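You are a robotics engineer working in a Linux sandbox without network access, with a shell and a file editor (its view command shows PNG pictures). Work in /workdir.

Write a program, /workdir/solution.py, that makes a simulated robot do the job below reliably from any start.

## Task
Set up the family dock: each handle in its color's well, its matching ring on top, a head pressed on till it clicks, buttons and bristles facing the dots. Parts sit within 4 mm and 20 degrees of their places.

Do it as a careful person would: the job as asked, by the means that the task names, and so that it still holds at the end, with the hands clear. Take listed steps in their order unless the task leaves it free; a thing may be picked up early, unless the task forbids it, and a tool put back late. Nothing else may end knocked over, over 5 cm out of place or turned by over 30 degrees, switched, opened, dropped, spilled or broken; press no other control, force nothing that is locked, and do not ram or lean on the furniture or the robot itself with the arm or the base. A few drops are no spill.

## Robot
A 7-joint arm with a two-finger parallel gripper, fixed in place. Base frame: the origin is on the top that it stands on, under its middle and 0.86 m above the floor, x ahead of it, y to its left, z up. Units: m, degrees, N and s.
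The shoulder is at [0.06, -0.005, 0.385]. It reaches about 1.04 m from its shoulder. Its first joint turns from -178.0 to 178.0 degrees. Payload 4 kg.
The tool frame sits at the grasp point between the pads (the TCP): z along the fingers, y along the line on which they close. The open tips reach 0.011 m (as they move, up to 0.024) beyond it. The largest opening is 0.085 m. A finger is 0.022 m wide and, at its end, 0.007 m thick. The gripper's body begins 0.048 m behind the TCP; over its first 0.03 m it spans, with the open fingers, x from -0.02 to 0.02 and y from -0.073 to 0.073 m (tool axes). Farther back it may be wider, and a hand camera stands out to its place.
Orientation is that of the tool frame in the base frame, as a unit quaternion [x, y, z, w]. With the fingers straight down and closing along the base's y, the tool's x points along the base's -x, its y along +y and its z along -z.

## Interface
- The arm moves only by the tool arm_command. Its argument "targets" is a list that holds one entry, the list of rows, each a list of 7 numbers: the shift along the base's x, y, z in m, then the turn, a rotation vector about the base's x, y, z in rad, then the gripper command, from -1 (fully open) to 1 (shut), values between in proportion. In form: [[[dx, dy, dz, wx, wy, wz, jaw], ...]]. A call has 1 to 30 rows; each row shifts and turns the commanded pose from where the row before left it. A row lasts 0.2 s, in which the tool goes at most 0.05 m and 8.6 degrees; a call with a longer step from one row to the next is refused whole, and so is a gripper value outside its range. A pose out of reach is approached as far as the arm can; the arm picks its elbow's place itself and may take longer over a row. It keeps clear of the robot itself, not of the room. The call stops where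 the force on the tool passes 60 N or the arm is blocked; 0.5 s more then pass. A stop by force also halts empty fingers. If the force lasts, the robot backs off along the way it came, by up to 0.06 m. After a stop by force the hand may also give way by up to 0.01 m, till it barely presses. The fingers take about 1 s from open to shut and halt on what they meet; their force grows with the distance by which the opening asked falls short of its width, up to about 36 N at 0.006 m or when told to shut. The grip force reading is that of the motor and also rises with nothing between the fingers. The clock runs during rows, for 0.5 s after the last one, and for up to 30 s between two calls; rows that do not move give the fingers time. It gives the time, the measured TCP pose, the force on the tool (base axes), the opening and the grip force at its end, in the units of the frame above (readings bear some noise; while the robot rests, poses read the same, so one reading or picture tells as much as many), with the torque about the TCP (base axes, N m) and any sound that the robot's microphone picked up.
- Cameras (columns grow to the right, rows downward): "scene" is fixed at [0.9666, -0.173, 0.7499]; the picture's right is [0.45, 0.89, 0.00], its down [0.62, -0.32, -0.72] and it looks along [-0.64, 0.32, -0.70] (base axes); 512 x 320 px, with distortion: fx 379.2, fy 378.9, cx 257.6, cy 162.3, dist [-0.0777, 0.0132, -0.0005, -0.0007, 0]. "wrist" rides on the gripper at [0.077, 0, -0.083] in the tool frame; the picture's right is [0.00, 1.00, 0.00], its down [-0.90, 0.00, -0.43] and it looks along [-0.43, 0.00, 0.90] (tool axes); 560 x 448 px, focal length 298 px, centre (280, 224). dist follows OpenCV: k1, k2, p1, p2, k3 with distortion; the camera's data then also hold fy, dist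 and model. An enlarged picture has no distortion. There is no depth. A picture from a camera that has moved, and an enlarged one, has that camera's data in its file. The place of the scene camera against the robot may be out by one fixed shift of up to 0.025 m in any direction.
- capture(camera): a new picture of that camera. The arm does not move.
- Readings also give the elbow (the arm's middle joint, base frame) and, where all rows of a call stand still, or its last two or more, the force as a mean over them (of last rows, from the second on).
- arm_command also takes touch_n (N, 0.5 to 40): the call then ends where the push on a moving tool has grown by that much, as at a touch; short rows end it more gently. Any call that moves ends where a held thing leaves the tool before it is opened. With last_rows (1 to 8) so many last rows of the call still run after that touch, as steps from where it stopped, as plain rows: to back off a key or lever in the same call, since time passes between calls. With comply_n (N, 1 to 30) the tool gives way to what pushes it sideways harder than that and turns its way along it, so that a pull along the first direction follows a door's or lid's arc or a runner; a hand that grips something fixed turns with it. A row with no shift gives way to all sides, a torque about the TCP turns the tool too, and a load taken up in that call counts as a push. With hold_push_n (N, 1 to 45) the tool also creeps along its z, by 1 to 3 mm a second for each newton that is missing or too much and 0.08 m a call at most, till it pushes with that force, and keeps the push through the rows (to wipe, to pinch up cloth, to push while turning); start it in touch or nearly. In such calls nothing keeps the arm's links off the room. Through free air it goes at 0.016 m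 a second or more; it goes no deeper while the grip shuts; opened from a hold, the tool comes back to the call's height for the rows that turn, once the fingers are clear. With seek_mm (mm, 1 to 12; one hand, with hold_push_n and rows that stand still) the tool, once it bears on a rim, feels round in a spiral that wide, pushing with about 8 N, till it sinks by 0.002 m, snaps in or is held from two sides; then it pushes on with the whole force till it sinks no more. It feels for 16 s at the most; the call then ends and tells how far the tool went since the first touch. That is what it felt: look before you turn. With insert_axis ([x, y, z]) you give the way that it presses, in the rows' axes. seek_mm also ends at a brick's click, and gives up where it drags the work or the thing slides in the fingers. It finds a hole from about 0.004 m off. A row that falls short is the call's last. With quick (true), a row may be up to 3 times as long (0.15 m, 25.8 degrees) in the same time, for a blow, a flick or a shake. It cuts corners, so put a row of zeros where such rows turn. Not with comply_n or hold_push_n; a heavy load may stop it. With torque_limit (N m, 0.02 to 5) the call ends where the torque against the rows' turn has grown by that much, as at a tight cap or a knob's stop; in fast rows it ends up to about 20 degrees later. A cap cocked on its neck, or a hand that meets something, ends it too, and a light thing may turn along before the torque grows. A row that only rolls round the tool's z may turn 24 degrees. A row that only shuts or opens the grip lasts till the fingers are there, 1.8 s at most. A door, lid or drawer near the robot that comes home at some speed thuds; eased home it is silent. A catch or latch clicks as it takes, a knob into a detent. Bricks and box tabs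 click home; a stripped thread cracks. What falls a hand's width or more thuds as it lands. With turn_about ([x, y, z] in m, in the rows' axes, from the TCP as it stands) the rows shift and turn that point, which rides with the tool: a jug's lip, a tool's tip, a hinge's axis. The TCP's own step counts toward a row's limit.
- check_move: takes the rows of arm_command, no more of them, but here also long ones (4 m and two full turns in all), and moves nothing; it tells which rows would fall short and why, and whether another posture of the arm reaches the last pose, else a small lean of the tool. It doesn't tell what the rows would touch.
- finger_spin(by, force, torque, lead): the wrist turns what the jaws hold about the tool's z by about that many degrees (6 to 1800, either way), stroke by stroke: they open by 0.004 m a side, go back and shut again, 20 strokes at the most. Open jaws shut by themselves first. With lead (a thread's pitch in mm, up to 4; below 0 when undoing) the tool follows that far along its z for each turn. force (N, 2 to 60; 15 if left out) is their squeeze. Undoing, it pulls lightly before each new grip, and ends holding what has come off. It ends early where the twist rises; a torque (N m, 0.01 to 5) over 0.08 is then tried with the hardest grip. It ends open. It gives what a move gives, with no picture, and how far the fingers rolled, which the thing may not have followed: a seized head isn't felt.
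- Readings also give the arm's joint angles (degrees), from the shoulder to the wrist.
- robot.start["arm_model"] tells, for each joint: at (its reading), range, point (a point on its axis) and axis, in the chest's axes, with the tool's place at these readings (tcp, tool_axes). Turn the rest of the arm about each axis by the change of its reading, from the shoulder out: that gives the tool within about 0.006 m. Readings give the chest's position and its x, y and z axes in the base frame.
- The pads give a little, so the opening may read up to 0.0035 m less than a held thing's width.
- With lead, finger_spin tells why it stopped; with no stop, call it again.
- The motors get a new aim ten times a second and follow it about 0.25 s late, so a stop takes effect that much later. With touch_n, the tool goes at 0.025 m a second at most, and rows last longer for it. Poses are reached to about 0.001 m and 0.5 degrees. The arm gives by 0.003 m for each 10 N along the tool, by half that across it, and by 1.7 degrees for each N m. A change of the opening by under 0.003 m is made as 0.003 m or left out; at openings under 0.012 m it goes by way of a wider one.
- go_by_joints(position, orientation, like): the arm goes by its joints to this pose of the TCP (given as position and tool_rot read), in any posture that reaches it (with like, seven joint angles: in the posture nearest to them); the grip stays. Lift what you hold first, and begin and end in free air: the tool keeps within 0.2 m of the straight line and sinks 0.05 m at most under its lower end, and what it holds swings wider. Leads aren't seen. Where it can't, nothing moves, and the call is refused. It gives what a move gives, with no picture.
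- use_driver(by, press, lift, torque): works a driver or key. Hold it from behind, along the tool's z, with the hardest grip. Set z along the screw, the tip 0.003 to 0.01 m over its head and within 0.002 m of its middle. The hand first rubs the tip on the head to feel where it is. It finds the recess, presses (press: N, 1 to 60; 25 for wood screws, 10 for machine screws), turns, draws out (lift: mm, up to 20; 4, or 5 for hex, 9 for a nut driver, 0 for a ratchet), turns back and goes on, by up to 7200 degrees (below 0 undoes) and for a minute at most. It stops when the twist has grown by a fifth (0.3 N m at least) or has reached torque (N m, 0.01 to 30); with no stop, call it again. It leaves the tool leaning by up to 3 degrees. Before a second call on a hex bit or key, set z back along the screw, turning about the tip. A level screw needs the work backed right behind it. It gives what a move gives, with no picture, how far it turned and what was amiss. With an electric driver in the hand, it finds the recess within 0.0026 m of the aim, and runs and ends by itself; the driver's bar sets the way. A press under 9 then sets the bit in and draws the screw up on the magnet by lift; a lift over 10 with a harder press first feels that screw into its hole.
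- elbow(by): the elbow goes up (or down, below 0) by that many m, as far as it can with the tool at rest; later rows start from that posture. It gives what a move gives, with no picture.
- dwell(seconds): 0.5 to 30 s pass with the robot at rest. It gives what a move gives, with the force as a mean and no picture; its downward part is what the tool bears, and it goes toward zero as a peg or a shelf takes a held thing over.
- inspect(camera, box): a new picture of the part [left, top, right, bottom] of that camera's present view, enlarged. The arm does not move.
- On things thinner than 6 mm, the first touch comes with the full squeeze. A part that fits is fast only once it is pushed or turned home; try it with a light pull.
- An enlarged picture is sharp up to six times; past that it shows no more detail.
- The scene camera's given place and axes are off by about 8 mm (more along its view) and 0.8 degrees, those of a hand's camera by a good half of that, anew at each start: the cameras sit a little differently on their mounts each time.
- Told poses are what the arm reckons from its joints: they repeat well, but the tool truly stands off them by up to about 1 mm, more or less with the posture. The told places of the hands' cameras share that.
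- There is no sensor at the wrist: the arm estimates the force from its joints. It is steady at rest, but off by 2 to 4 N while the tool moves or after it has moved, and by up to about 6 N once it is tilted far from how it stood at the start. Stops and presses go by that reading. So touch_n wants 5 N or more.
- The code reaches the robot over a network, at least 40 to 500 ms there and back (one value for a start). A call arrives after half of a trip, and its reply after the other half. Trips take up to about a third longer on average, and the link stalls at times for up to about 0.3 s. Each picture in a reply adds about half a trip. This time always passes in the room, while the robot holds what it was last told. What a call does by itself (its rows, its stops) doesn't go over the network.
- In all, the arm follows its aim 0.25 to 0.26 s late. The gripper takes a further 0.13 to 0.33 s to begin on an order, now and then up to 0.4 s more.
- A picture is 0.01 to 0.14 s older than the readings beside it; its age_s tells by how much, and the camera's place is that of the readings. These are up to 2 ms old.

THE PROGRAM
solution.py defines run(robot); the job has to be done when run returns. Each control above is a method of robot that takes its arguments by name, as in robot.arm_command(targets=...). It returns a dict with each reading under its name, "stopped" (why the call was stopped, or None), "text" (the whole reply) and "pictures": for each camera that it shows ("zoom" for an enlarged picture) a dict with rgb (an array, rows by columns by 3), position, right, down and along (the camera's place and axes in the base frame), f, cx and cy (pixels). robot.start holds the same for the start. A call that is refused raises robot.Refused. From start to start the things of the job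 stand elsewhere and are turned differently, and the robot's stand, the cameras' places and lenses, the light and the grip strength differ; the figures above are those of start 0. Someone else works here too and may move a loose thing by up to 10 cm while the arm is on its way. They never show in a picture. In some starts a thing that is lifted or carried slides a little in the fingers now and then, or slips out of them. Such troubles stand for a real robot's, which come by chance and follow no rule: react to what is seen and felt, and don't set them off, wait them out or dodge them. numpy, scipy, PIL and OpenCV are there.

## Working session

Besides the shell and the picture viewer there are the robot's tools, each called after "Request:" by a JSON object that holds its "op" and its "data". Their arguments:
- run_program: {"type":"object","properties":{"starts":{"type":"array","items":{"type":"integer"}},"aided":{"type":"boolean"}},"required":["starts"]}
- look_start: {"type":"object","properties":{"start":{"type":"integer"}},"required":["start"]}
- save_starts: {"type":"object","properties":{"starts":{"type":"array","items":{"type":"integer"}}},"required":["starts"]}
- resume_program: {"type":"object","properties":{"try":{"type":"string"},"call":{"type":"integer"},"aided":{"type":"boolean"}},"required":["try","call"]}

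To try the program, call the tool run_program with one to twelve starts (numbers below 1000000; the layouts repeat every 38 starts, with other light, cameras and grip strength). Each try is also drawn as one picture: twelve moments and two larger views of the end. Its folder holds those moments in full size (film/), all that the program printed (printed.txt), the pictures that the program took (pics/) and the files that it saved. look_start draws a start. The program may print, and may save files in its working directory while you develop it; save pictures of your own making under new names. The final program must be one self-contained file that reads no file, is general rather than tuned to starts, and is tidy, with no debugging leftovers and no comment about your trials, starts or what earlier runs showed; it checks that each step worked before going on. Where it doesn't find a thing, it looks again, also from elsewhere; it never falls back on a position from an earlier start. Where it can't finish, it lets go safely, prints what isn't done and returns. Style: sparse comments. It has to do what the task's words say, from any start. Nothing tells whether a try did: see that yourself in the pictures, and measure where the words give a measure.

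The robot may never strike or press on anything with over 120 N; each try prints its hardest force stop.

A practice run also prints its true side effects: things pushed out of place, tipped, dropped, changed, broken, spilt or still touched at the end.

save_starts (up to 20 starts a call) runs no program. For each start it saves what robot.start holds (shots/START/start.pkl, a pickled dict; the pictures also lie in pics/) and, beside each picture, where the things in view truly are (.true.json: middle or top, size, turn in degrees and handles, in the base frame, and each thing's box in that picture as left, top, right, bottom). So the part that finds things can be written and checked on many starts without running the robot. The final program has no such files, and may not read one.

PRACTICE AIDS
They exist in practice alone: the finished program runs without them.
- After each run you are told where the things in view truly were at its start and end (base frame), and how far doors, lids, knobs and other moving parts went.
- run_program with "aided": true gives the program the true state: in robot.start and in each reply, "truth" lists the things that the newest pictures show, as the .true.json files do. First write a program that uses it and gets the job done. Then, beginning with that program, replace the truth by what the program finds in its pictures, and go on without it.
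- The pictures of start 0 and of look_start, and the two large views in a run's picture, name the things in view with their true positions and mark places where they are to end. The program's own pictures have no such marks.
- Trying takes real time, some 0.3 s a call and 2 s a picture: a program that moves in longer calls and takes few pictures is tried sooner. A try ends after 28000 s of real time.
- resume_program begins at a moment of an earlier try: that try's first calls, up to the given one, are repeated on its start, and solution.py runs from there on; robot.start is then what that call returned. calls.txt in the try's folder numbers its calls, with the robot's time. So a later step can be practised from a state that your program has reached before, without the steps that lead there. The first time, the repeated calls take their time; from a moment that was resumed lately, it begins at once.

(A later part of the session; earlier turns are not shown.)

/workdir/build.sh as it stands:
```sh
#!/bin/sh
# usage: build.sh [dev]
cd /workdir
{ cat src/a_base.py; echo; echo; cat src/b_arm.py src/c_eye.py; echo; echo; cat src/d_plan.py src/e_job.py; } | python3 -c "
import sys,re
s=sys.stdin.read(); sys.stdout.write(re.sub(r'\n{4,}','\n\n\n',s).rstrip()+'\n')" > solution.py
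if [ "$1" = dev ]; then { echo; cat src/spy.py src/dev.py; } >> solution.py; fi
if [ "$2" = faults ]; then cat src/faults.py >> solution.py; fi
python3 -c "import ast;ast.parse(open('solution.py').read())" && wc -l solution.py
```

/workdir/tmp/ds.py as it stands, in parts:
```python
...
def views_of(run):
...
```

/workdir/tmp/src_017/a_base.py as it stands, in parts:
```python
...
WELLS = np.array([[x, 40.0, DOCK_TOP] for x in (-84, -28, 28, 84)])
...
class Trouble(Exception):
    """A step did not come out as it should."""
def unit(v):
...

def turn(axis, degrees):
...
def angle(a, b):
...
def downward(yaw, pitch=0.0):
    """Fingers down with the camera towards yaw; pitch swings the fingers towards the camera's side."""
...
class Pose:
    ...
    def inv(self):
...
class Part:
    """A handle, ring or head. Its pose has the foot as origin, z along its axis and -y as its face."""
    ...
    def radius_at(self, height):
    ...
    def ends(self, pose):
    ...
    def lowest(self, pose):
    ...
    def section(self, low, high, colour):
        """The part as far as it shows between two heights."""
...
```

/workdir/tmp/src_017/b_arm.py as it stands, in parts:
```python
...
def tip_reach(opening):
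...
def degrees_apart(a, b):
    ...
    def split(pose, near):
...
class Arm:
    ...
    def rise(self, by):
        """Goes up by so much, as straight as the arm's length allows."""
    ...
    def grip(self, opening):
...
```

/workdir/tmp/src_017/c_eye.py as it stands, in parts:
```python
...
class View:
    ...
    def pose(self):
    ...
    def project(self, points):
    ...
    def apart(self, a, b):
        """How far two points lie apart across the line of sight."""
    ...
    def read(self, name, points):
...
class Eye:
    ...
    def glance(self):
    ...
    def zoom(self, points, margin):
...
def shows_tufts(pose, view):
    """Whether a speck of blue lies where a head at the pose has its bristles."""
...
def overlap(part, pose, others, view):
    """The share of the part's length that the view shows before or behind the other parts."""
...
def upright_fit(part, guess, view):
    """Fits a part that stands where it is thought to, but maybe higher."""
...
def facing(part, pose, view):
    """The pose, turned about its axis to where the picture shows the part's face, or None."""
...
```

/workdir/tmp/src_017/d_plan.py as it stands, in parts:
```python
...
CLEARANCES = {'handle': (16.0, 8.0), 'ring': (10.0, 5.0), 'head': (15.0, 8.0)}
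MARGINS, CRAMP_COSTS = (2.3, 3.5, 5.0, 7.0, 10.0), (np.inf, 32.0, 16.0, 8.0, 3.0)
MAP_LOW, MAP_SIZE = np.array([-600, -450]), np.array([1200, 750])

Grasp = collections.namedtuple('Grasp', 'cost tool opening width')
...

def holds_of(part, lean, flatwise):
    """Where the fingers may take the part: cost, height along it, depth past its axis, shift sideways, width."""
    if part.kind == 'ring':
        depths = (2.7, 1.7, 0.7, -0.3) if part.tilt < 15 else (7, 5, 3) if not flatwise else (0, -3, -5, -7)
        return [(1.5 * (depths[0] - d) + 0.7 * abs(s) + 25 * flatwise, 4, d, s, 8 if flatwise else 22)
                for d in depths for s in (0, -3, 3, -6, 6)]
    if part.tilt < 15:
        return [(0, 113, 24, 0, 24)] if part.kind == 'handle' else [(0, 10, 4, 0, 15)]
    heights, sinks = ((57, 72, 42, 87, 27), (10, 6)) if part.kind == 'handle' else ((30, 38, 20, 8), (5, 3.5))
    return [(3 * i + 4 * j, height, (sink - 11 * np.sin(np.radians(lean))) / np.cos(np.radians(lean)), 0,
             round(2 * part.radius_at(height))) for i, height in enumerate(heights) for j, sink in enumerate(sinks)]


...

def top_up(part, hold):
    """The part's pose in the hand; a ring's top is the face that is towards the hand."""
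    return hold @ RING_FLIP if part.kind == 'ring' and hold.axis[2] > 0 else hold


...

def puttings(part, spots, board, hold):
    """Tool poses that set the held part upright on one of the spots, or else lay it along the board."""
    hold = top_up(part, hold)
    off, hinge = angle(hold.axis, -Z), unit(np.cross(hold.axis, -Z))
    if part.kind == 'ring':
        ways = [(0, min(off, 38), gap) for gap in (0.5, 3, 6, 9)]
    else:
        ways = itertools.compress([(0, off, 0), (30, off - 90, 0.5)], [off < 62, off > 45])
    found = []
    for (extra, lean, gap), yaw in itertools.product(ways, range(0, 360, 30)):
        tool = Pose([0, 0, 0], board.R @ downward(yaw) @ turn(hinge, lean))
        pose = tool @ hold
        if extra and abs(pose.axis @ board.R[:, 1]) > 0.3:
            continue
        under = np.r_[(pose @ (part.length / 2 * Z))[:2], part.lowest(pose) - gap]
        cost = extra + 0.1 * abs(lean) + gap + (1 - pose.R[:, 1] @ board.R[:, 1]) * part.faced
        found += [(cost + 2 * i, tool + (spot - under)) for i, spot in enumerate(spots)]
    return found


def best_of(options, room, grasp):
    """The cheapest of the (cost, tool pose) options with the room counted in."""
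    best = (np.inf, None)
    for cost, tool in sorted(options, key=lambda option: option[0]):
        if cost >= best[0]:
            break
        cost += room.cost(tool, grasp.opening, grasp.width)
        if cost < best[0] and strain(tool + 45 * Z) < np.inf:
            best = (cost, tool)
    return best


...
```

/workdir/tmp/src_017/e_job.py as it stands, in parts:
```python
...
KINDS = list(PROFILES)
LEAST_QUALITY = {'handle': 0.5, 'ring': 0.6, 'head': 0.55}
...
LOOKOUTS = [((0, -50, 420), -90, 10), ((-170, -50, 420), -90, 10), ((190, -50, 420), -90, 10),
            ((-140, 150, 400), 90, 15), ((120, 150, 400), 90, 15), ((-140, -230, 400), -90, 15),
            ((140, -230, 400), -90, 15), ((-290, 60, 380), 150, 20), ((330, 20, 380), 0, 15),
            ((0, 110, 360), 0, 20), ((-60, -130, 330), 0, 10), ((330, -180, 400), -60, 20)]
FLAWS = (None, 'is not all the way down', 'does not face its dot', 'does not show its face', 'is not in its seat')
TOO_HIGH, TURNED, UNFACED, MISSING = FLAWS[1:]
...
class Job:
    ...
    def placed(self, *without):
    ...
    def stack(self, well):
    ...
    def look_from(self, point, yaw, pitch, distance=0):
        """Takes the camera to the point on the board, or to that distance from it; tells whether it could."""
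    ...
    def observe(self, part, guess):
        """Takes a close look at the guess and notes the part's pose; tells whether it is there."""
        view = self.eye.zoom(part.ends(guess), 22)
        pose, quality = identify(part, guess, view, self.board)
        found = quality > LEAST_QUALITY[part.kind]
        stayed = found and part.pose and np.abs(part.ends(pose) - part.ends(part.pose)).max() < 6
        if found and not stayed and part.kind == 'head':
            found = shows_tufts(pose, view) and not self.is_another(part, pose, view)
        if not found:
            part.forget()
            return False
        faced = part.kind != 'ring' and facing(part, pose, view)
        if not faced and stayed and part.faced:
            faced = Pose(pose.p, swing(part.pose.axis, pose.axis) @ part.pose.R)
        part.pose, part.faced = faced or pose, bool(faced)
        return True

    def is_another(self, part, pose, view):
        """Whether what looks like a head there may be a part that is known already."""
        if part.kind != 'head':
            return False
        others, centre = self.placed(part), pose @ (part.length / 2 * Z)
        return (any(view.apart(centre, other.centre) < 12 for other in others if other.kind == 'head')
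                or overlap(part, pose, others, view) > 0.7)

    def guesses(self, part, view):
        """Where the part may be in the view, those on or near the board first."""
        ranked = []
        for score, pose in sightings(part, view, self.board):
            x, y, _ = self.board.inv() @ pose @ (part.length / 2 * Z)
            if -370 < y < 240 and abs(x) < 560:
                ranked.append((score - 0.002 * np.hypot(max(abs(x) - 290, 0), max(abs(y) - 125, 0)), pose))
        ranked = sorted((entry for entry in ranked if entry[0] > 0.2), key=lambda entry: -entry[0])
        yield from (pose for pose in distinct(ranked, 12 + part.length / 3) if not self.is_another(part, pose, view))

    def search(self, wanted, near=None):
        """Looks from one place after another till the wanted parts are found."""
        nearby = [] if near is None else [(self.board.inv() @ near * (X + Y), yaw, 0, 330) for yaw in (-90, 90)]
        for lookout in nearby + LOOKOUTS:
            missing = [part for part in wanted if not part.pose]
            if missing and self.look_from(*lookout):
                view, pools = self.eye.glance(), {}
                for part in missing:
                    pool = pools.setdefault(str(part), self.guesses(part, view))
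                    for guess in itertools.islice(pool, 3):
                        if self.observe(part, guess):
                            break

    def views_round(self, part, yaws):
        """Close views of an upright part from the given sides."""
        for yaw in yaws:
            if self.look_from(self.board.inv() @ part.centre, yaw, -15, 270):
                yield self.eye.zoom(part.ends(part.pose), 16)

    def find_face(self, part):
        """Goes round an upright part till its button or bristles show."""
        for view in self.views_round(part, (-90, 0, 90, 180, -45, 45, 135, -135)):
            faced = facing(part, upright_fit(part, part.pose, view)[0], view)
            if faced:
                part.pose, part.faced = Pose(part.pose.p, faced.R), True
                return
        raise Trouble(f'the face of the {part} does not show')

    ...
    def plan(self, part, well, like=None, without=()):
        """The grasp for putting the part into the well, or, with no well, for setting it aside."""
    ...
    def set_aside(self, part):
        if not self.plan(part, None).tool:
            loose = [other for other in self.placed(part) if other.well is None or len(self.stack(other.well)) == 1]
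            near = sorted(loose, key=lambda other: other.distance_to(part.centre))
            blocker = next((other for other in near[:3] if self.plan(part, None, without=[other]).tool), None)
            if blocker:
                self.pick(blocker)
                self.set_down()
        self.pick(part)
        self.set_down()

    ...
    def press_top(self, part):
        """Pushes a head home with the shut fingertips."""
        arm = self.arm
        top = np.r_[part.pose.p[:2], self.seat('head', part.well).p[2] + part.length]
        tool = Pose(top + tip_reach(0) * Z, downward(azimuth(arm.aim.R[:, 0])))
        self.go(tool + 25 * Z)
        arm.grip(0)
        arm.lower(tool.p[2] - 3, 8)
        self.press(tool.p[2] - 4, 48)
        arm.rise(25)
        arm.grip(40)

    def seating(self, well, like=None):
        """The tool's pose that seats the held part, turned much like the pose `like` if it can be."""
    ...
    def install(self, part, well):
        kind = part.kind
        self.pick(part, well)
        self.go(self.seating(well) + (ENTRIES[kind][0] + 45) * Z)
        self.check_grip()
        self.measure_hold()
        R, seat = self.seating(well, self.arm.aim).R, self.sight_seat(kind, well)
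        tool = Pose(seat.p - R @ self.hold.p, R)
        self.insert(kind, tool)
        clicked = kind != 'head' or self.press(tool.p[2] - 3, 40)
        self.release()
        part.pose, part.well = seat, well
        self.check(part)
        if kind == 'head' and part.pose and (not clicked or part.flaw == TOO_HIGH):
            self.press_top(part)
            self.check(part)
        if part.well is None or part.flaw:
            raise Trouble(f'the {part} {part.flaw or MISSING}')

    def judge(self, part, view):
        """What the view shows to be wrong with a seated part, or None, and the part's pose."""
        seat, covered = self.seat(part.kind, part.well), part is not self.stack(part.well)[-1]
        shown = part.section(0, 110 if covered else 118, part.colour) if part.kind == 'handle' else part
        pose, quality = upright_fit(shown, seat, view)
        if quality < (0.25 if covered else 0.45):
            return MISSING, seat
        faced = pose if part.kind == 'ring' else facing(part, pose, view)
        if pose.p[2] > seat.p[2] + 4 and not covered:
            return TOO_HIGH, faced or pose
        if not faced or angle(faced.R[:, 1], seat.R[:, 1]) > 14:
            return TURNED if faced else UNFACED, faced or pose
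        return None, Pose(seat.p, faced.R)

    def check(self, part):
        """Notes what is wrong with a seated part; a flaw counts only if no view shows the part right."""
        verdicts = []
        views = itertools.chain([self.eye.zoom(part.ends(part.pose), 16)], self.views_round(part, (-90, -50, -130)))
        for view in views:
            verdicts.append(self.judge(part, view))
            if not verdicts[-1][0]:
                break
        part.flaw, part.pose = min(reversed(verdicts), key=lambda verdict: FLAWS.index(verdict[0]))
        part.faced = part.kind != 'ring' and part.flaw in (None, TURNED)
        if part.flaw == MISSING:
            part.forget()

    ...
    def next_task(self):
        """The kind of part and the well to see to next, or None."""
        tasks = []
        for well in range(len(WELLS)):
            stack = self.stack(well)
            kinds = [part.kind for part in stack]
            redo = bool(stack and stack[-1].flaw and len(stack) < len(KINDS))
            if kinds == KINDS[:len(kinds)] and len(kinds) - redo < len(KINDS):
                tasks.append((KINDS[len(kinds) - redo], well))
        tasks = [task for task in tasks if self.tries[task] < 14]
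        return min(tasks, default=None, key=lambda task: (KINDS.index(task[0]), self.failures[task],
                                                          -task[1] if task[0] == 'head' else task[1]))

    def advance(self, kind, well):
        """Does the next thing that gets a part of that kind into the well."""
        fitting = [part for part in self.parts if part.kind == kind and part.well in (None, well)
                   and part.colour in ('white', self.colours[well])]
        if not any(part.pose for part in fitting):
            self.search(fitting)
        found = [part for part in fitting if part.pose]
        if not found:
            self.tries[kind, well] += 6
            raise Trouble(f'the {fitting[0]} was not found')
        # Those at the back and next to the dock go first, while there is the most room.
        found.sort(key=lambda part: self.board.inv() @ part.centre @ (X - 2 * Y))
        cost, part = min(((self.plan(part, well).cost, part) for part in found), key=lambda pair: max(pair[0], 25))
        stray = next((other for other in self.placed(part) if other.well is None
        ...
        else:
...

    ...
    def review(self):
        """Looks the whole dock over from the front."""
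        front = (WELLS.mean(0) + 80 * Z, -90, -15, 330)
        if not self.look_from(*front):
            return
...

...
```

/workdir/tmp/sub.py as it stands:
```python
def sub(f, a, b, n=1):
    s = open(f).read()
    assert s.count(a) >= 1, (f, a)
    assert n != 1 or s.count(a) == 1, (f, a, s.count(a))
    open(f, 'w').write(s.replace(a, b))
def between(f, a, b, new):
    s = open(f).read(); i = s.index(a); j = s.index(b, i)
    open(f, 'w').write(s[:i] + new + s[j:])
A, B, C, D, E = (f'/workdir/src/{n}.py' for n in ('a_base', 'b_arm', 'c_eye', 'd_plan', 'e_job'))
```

```bash
cd /workdir/tmp; cat > t26.py <<'E'
from ds import *
import sys,collections
res=collections.defaultdict(list)
for r in sys.argv[1:]:
    B,V=views_of('/workdir/runs/'+r)
    for e,mk in V:
        if e['cam']!='zoom' or not e['tag'].startswith(('check','review','find_face')): continue
        v=mk(); T=e['truth']
        for t in T:
            if 'handle' not in t['name']: continue
            c=np.array(t['centre'])*1e3
            if abs(c[2]-94)>3: continue
            seat=Pose([*c[:2],B.p[2]+140],B.R); col=t['name'].split()[0]
            px=v.project(seat@np.array([[0,0,0],[0,0,8.]]))
            if not ((px>40)&(px<v.size-40)).all(): continue
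            at=lambda nm,z: any(nm in u['name'] and np.linalg.norm(np.array(u['centre'])*1e3-[*c[:2],z])<8 for u in T)
            if at('brush head',186): continue
            p=Part('ring',col); pose,q=upright_fit(p,seat+np.r_[np.random.uniform(-1,1,2),0],v)
            a=angle(v.pose.p-seat.p,Z)
            res[at('marker',144),int(a//15)*15].append((round(q,2),round(pose.p[2]-seat.p[2],1),r[-2:],e['n']))
for k in sorted(res):
    L=sorted(res[k],reverse=not k[0]); print(k,len(L),'median',np.median([x[0] for x in L]),[tuple(map(str,x)) for x in L[:5]])
E
python3 t26.py 017_start51 017_start54 017_start43 017_start41 016_start4 016_start12 016_start29 | tr -d "'"
```

```text
(False, 15) 25 median 0.42 [(0.5, 0.5, 29, 105), (0.49, -0.3, t4, 90), (0.49, -1.0, 51, 55), (0.47, 0.2, 51, 91), (0.45, 1.7, 41, 197)]
(False, 30) 6 median 0.315 [(0.34, -0.1, 41, 473), (0.33, -0.2, 41, 467), (0.32, 0.2, 51, 115), (0.31, -0.3, 29, 129), (0.29, -0.2, 41, 470)]
(False, 45) 9 median 0.36 [(0.44, 0.2, 29, 132), (0.38, 0.3, 51, 118), (0.38, 0.0, 54, 159), (0.37, -0.0, 54, 138), (0.36, 0.2, 54, 159)]
(True, 15) 40 median 0.835 [(0.73, -0.8, 54, 678), (0.74, -0.6, 54, 576), (0.76, -0.8, 29, 250), (0.76, -0.7, 54, 1045), (0.76, -0.4, 54, 868)]
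(True, 30) 8 median 0.85 [(0.75, -0.5, 54, 551), (0.81, -0.3, 51, 442), (0.84, -0.5, 51, 701), (0.84, -0.3, 51, 686), (0.86, -0.2, 51, 677)]
(True, 45) 22 median 0.8 [(0.74, -0.1, 54, 551), (0.76, -0.6, 54, 411), (0.76, 0.1, 54, 554), (0.77, -0.9, 54, 548), (0.77, -0.6, 54, 320)]
```

```bash
cd /workdir; for k in handle ring head; do echo $k; cat runs/01[356]_start*/log.txt | grep -B2 "judge -> None" | grep "upright_fit [a-z]* $k" | sed 's/.* q\([0-9.]*\) .*/\1/' | sort -n | head -8 | tr '\n' ' '; echo; done
python3 - <<'E'
exec(open('/workdir/tmp/sub.py').read())
# planning
between(D, "def holds_of(", "def top_up(", '''def holds_of(part, lean, crosswise):
    """Where the fingers may take the part: cost, height along it, depth past its axis, shift sideways, width.

    Crosswise, the pads close on a ring's flat sides, or towards a button or bristles.
    """
    if part.kind == 'ring':
        depths = (2.7, 1.7, 0.7, -0.3) if part.tilt < 15 else (0, -3, -5, -7) if crosswise else (7, 5, 3)
        return [(1.5 * (depths[0] - d) + 0.7 * abs(s) + 25 * crosswise, 4, d, s, 8 if crosswise else 22)
                for d in depths for s in ((-9, -6, 6, 9) if lean > STEEP else (0, -3, 3, -6, 6))]
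    if part.fallen:
        heights, sinks = ((57, 72, 42, 87, 27), (10, 6)) if part.kind == 'handle' else ((30, 38, 20, 8), (5, 3.5))
        dip, slope = 11 * np.sin(np.radians(lean)), np.cos(np.radians(lean))
        return [(3 * i + 4 * j, height, (sink - dip) / slope, 0, round(2 * part.radius_at(height)))
                for i, height in enumerate(heights) for j, sink in enumerate(sinks)]
    if part.kind == 'handle':
        return [(0, 113, 24, 0, 24), (35, 113, 12, 0, 24)][crosswise:]
    return [(0, 10, 2, shift, 15) for shift in (-5, 5)] if lean > STEEP else [(0, 10, 4, 0, 15)][crosswise:]


def grasps(part, board, like=None):
    """Ways to hold the part, the cheapest first; those turned much like the pose `like` come cheaper."""
    axis, face, upright, fallen = part.pose.axis, -part.pose.R[:, 1], part.tilt < 15, part.fallen
    first = unit(np.cross(Z, axis)) if not upright else board.R[:, 0] if part.kind == 'ring' else part.pose.R[:, 0]
    first = unit(first - axis * (first @ axis))
    closings = [turn(axis, a) @ first for a in range(0, 360, 15)]
    if part.kind == 'ring' and part.tilt > 70:
        closings += [axis, -axis]
    if part.kind == 'ring' and upright:
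        closings += [unit(y + cant * Z) for y in closings for cant in (-0.09, 0.09)]
    pitches = (0, 15, 30, 35, 40, 45, 52) if fallen else (0, 7.5, 15, 22, 30, 47)
    found = []
    for y, pitch in itertools.product(closings, {s * pitch for pitch in pitches for s in (-1, 1)}):
        z = turn(y, pitch) @ unit(y * y[2] - Z)
        lean, R = angle(z, -Z), np.c_[np.cross(y, z), y, z]
        if lean > 53 or abs(y[2]) > (0.3 if fallen else 0.6):
            continue
        if fallen:
            cost, crosswise = 0.1 * lean + 20 * abs(y[2]), False
        elif part.kind == 'ring':
            cost, crosswise = 0.3 * lean + 5 * (0.01 < abs(y @ axis) < 0.9), abs(y @ axis) > 0.9
        else:
            weight, limit = (2, 0.75) if part.kind == 'handle' else (5, 0.52)
            cost, crosswise = 0.3 * lean + weight * (1 - face @ R[:, 0]), abs(face @ y) > limit
        turned = Pose(part.pose.p, R)
        cost += 35 * (lean > STEEP and not fallen) + 6 * bool(like and degrees_apart(turned, like) > 20)
        cost += 6 * sum(degrees_apart(turned, failed) < 20 for failed in part.failed_grasps)
        for extra, height, depth, shift, width in holds_of(part, lean, bool(crosswise)):
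            p = part.pose @ (height * Z) + z * (depth - tip_reach(width)) + R[:, 0] * shift
            found += [Grasp(cost + extra + 9 * i, Pose(p, R), width + clearance, width)
                      for i, clearance in enumerate(CLEARANCES[part.kind])]
    return sorted(found, key=lambda grasp: grasp.cost)


''')
sub(D, "MAP_LOW, MAP_SIZE =", "STEEP = 36.0\nMAP_LOW, MAP_SIZE =")
between(D, "def puttings(", "def best_of(", '''def puttings(part, spots, board, hold):
    """Tool poses that stand the held part on one of the spots, or else lay it there with its top to the robot."""
    hold = top_up(part, hold)
    off, hinge = angle(hold.axis, -Z), unit(np.cross(hold.axis, -Z))
    if part.kind == 'ring':
        ways = [(0, min(off, 38), gap) for gap in (0.5, 3, 6, 9)]
    else:
        ways = [(0, off, gap) for gap in (0, 3) if off < 62] + [(25, off - 90, gap) for gap in (0.5, 5) if off > 45]
    found = []
    for (laid, lean, gap), yaw in itertools.product(ways, range(0, 360, 30)):
        tool = Pose([0, 0, 0], board.R @ downward(yaw) @ turn(hinge, lean))
        pose = tool @ hold
        under = np.r_[(pose @ (part.length / 2 * Z))[:2], part.lowest(pose) - gap]
        cost = laid + 0.1 * abs(lean) + gap + (1 - pose.R[:, 1] @ board.R[:, 1]) * part.faced
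        for i, spot in enumerate(spots):
            if (board.inv() @ part.ends(pose + (spot - under)))[:, 1].max() < -115:
                awkward = 8 * (1 + pose.axis @ unit(spot)) if laid else 0
                found.append((cost + awkward + 2 * i, tool + (spot - under)))
    return found


''')
# job
between(E, "    def is_another(", "    def guesses(", '''    def is_another(self, part, pose, view):
        """Whether what looks like the part there may be another one that is known already."""
        others = [other for other in self.placed(part) if part.colour in ('white', other.colour)]
        centre = pose @ (part.length / 2 * Z)
        return (any(view.apart(centre, other.centre) < 12 for other in others if other.kind == part.kind)
                or overlap(part, pose, others, view) > 0.7)

''')
sub(E, """        if found and not stayed and part.kind == 'head':
            found = shows_tufts(pose, view) and not self.is_another(part, pose, view)
""", """        if found and not stayed:
            found = (part.kind != 'head' or shows_tufts(pose, view)) and not self.is_another(part, pose, view)
""")
between(E, "    def search(", "    def views_round(", '''    def search(self, wanted, near=None):
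        """Looks from one place after another till the wanted parts are found."""
        nearby = [] if near is None else [(self.board.inv() @ near * (X + Y), yaw, 0, 330) for yaw in (-90, 90)]
        for i, lookout in enumerate(nearby + LOOKOUTS):
            if i == (0 if nearby else 3):
                self.search_seats(wanted)
            missing = [part for part in wanted if not part.pose]
            if missing and self.look_from(*lookout):
                view, pools = self.eye.glance(), {}
                for part in missing:
                    pool = pools.setdefault(str(part), self.guesses(part, view))
                    for guess in itertools.islice(pool, 3):
                        if self.observe(part, guess):
                            break

    def search_seats(self, wanted):
        """Looks whether a lost part has dropped into a seat that waits for one like it."""
        for well, colour in enumerate(self.colours):
            part = next((part for part in wanted if not part.pose and part.colour in ('white', colour)
                         and KINDS.index(part.kind) == len(self.stack(well))), None)
            if part and self.look_from(*FRONT):
                seat = self.seat(part.kind, well)
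                if upright_fit(part, seat, self.eye.zoom(part.ends(seat), 16))[1] > LEAST_QUALITY[part.kind]:
                    part.pose, part.well = seat, well
                    self.check(part)

''')
sub(E, "FLAWS = (None,", "FRONT = (WELLS.mean(0) + 80 * Z, -90, -15, 330)\nFLAWS = (None,")
sub(E, """        front = (WELLS.mean(0) + 80 * Z, -90, -15, 330)
        if not self.look_from(*front):""", """        if not self.look_from(*FRONT):""")
sub(E, "self.look_from(*front)", "self.look_from(*FRONT)")
between(E, "    def judge(", "    def check(", '''    def sits_high(self, part, pose):
        return pose.p[2] > self.seat(part.kind, part.well).p[2] + 4

    def judge(self, part, view):
        """What the view shows to be wrong with a seated part, or None, and the part's pose."""
        seat, covered = self.seat(part.kind, part.well), part is not self.stack(part.well)[-1]
        shown = part.section(0, 110 if covered else 118, part.colour) if part.kind == 'handle' else part
        pose, quality = upright_fit(shown, seat, view)
        if quality < (0.25 if covered else LEAST_QUALITY[part.kind] - 0.03):
            return MISSING, seat
        faced = pose if part.kind == 'ring' else facing(part, pose, view)
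        if not faced or angle(faced.R[:, 1], seat.R[:, 1]) > (18 if covered or part.kind == 'head' else 13):
            return TURNED if faced else UNFACED, faced or pose
        if self.sits_high(part, pose) and not covered:
            return TOO_HIGH, faced
        return None, Pose(seat.p, faced.R)

''')
sub(E, "part.flaw in (None, TURNED)", "part.flaw in (None, TOO_HIGH, TURNED)")
sub(E, """        if kind == 'head' and part.pose and (not clicked or part.flaw == TOO_HIGH):
            self.press_top(part)
            self.check(part)
""", """        if kind == 'head' and part.pose and (part.flaw == TOO_HIGH or not (clicked or part.flaw)):
            self.press_top(part)
""")
sub(E, """        arm.rise(25)
        arm.grip(40)
""", """        arm.rise(25)
        arm.grip(40)
        self.check(part)
""")
sub(E, """            redo = bool(stack and stack[-1].flaw and len(stack) < len(KINDS))
""", """            top = stack[-1] if stack else None
            redo = bool(top and top.flaw and (top.kind != 'head' or self.sits_high(top, top.pose)))
""")
sub(E, """        fitting = [part for part in self.parts if part.kind == kind and part.well in (None, well)
                   and part.colour in ('white', self.colours[well])]
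        if not any(part.pose for part in fitting):
            self.search(fitting)
        found = [part for part in fitting if part.pose]
        if not found:
            self.tries[kind, well] += 6
            raise Trouble(f'the {fitting[0]} was not found')
""", """        seated = [part for part in self.stack(well) if part.kind == kind]
        fitting = seated or [part for part in self.parts if part.kind == kind and part.well is None
                             and part.colour in ('white', self.colours[well])]
        found = [part for part in fitting if part.pose]
        if not found:
            self.search(fitting)
            if not any(part.pose for part in fitting):
                self.tries[kind, well] += 6
                raise Trouble(f'the {fitting[0]} was not found')
            return
        if kind == 'head' and found[0].flaw == TOO_HIGH:
            self.press_top(found[0])
            return
""")
sub(E, """            blocker = next((other for other in near[:3] if self.plan(part, None, without=[other]).tool), None)
""", """            blocker = next((other for other in near[:3]
                            if self.plan(part, None, without=[other]).tool and self.plan(other, None).tool), None)
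""")
E
./build.sh dev faults; cd tmp; time python3 tp7.py handle 5 13; python3 tp7.py head 5
```

```text
handle
0.75 0.78 0.80 0.82 0.84 0.85 0.85 0.85 
ring
0.38 0.39 0.40 0.41 0.42 0.43 0.44 0.46 
head
0.76 0.85 0.85 0.86 0.88 0.91 0.94 0.95 
1765 solution.py
5 (-60, -160) UP9 UP9 UP9 UP20 UP20 UP12 UP12 UP9
5 (60, -160) UP9 UP21 UP9 UP12 UP9 UP9 UP10 UP9
5 (60, -45) lay38 UP40 lay32 lay32 UP37 UP12 UP10 UP12
13 (-60, -160) UP11 UP11 UP11 UP12 lay26 lay26 UP14 UP11
13 (60, -160) UP11 UP23 UP9 UP13 UP9 UP9 UP12 UP11
13 (60, -45) lay38 UP43 lay32 lay32 UP39 UP12 UP12 UP12
5 (-60, -160) UP9 UP9 UP9 UP20 lay26 lay26 UP12 UP9
5 (60, -160) UP9 UP9 UP9 UP12 UP9 UP9 UP10 UP9
5 (60, -45) lay47 lay50 lay32 lay32 UP38 UP21 UP10 UP9
real	0m19.189s
user	0m19.312s
sys	0m0.044s
```

```bash
cd /workdir; ./build.sh dev; cat tmp/sm.py; python3 -m pyflakes solution.py 2>&1 | head
```

```text
1737 solution.py
# short summary of a run's log: troubles, low qualities, big errors
import sys,re,glob
for run in sorted(sum((glob.glob('/workdir/runs/'+a+('' if 'start' in a else '*')) for a in sys.argv[1:]),[])):
    try: L=open(run+'/log.txt').read().splitlines()
    except Exception as e: print(run,e); continue
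    print('==',run.split('/')[-1],L[-2].split()[0],'calls',L[-1])
    for l in L:
        s=False
        m=re.search(r'(identify|in_hand|upright_fit|top)( \w+ (\w+))? q([\d.]+)',l)
        if m:
            q=float(m[4]); s=q<{'identify':.62 if m[3]=='handle' else .8,'in_hand':.55,'upright_fit':.5,'top':.85}[m[1]]
            d=re.search(r'true d\[(.*?)\]',l)
            if d and max(abs(float(x)) for x in d[1].split())>3: s=True
        if re.search(r'!!|unwind|set_aside|press_top|judge -> [a-z]|Error|File ',l): s=True
        if '#' in l and 'snap' not in l: s=True
        m=re.search(r'lower -> (\S+)',l)
        if m and (float(m[1])>29 or 15.5<float(m[1])<21): s=True
        if s: print(re.sub(r'\s+',' ',l)[:170])
python3.13: No module named pyflakes
```

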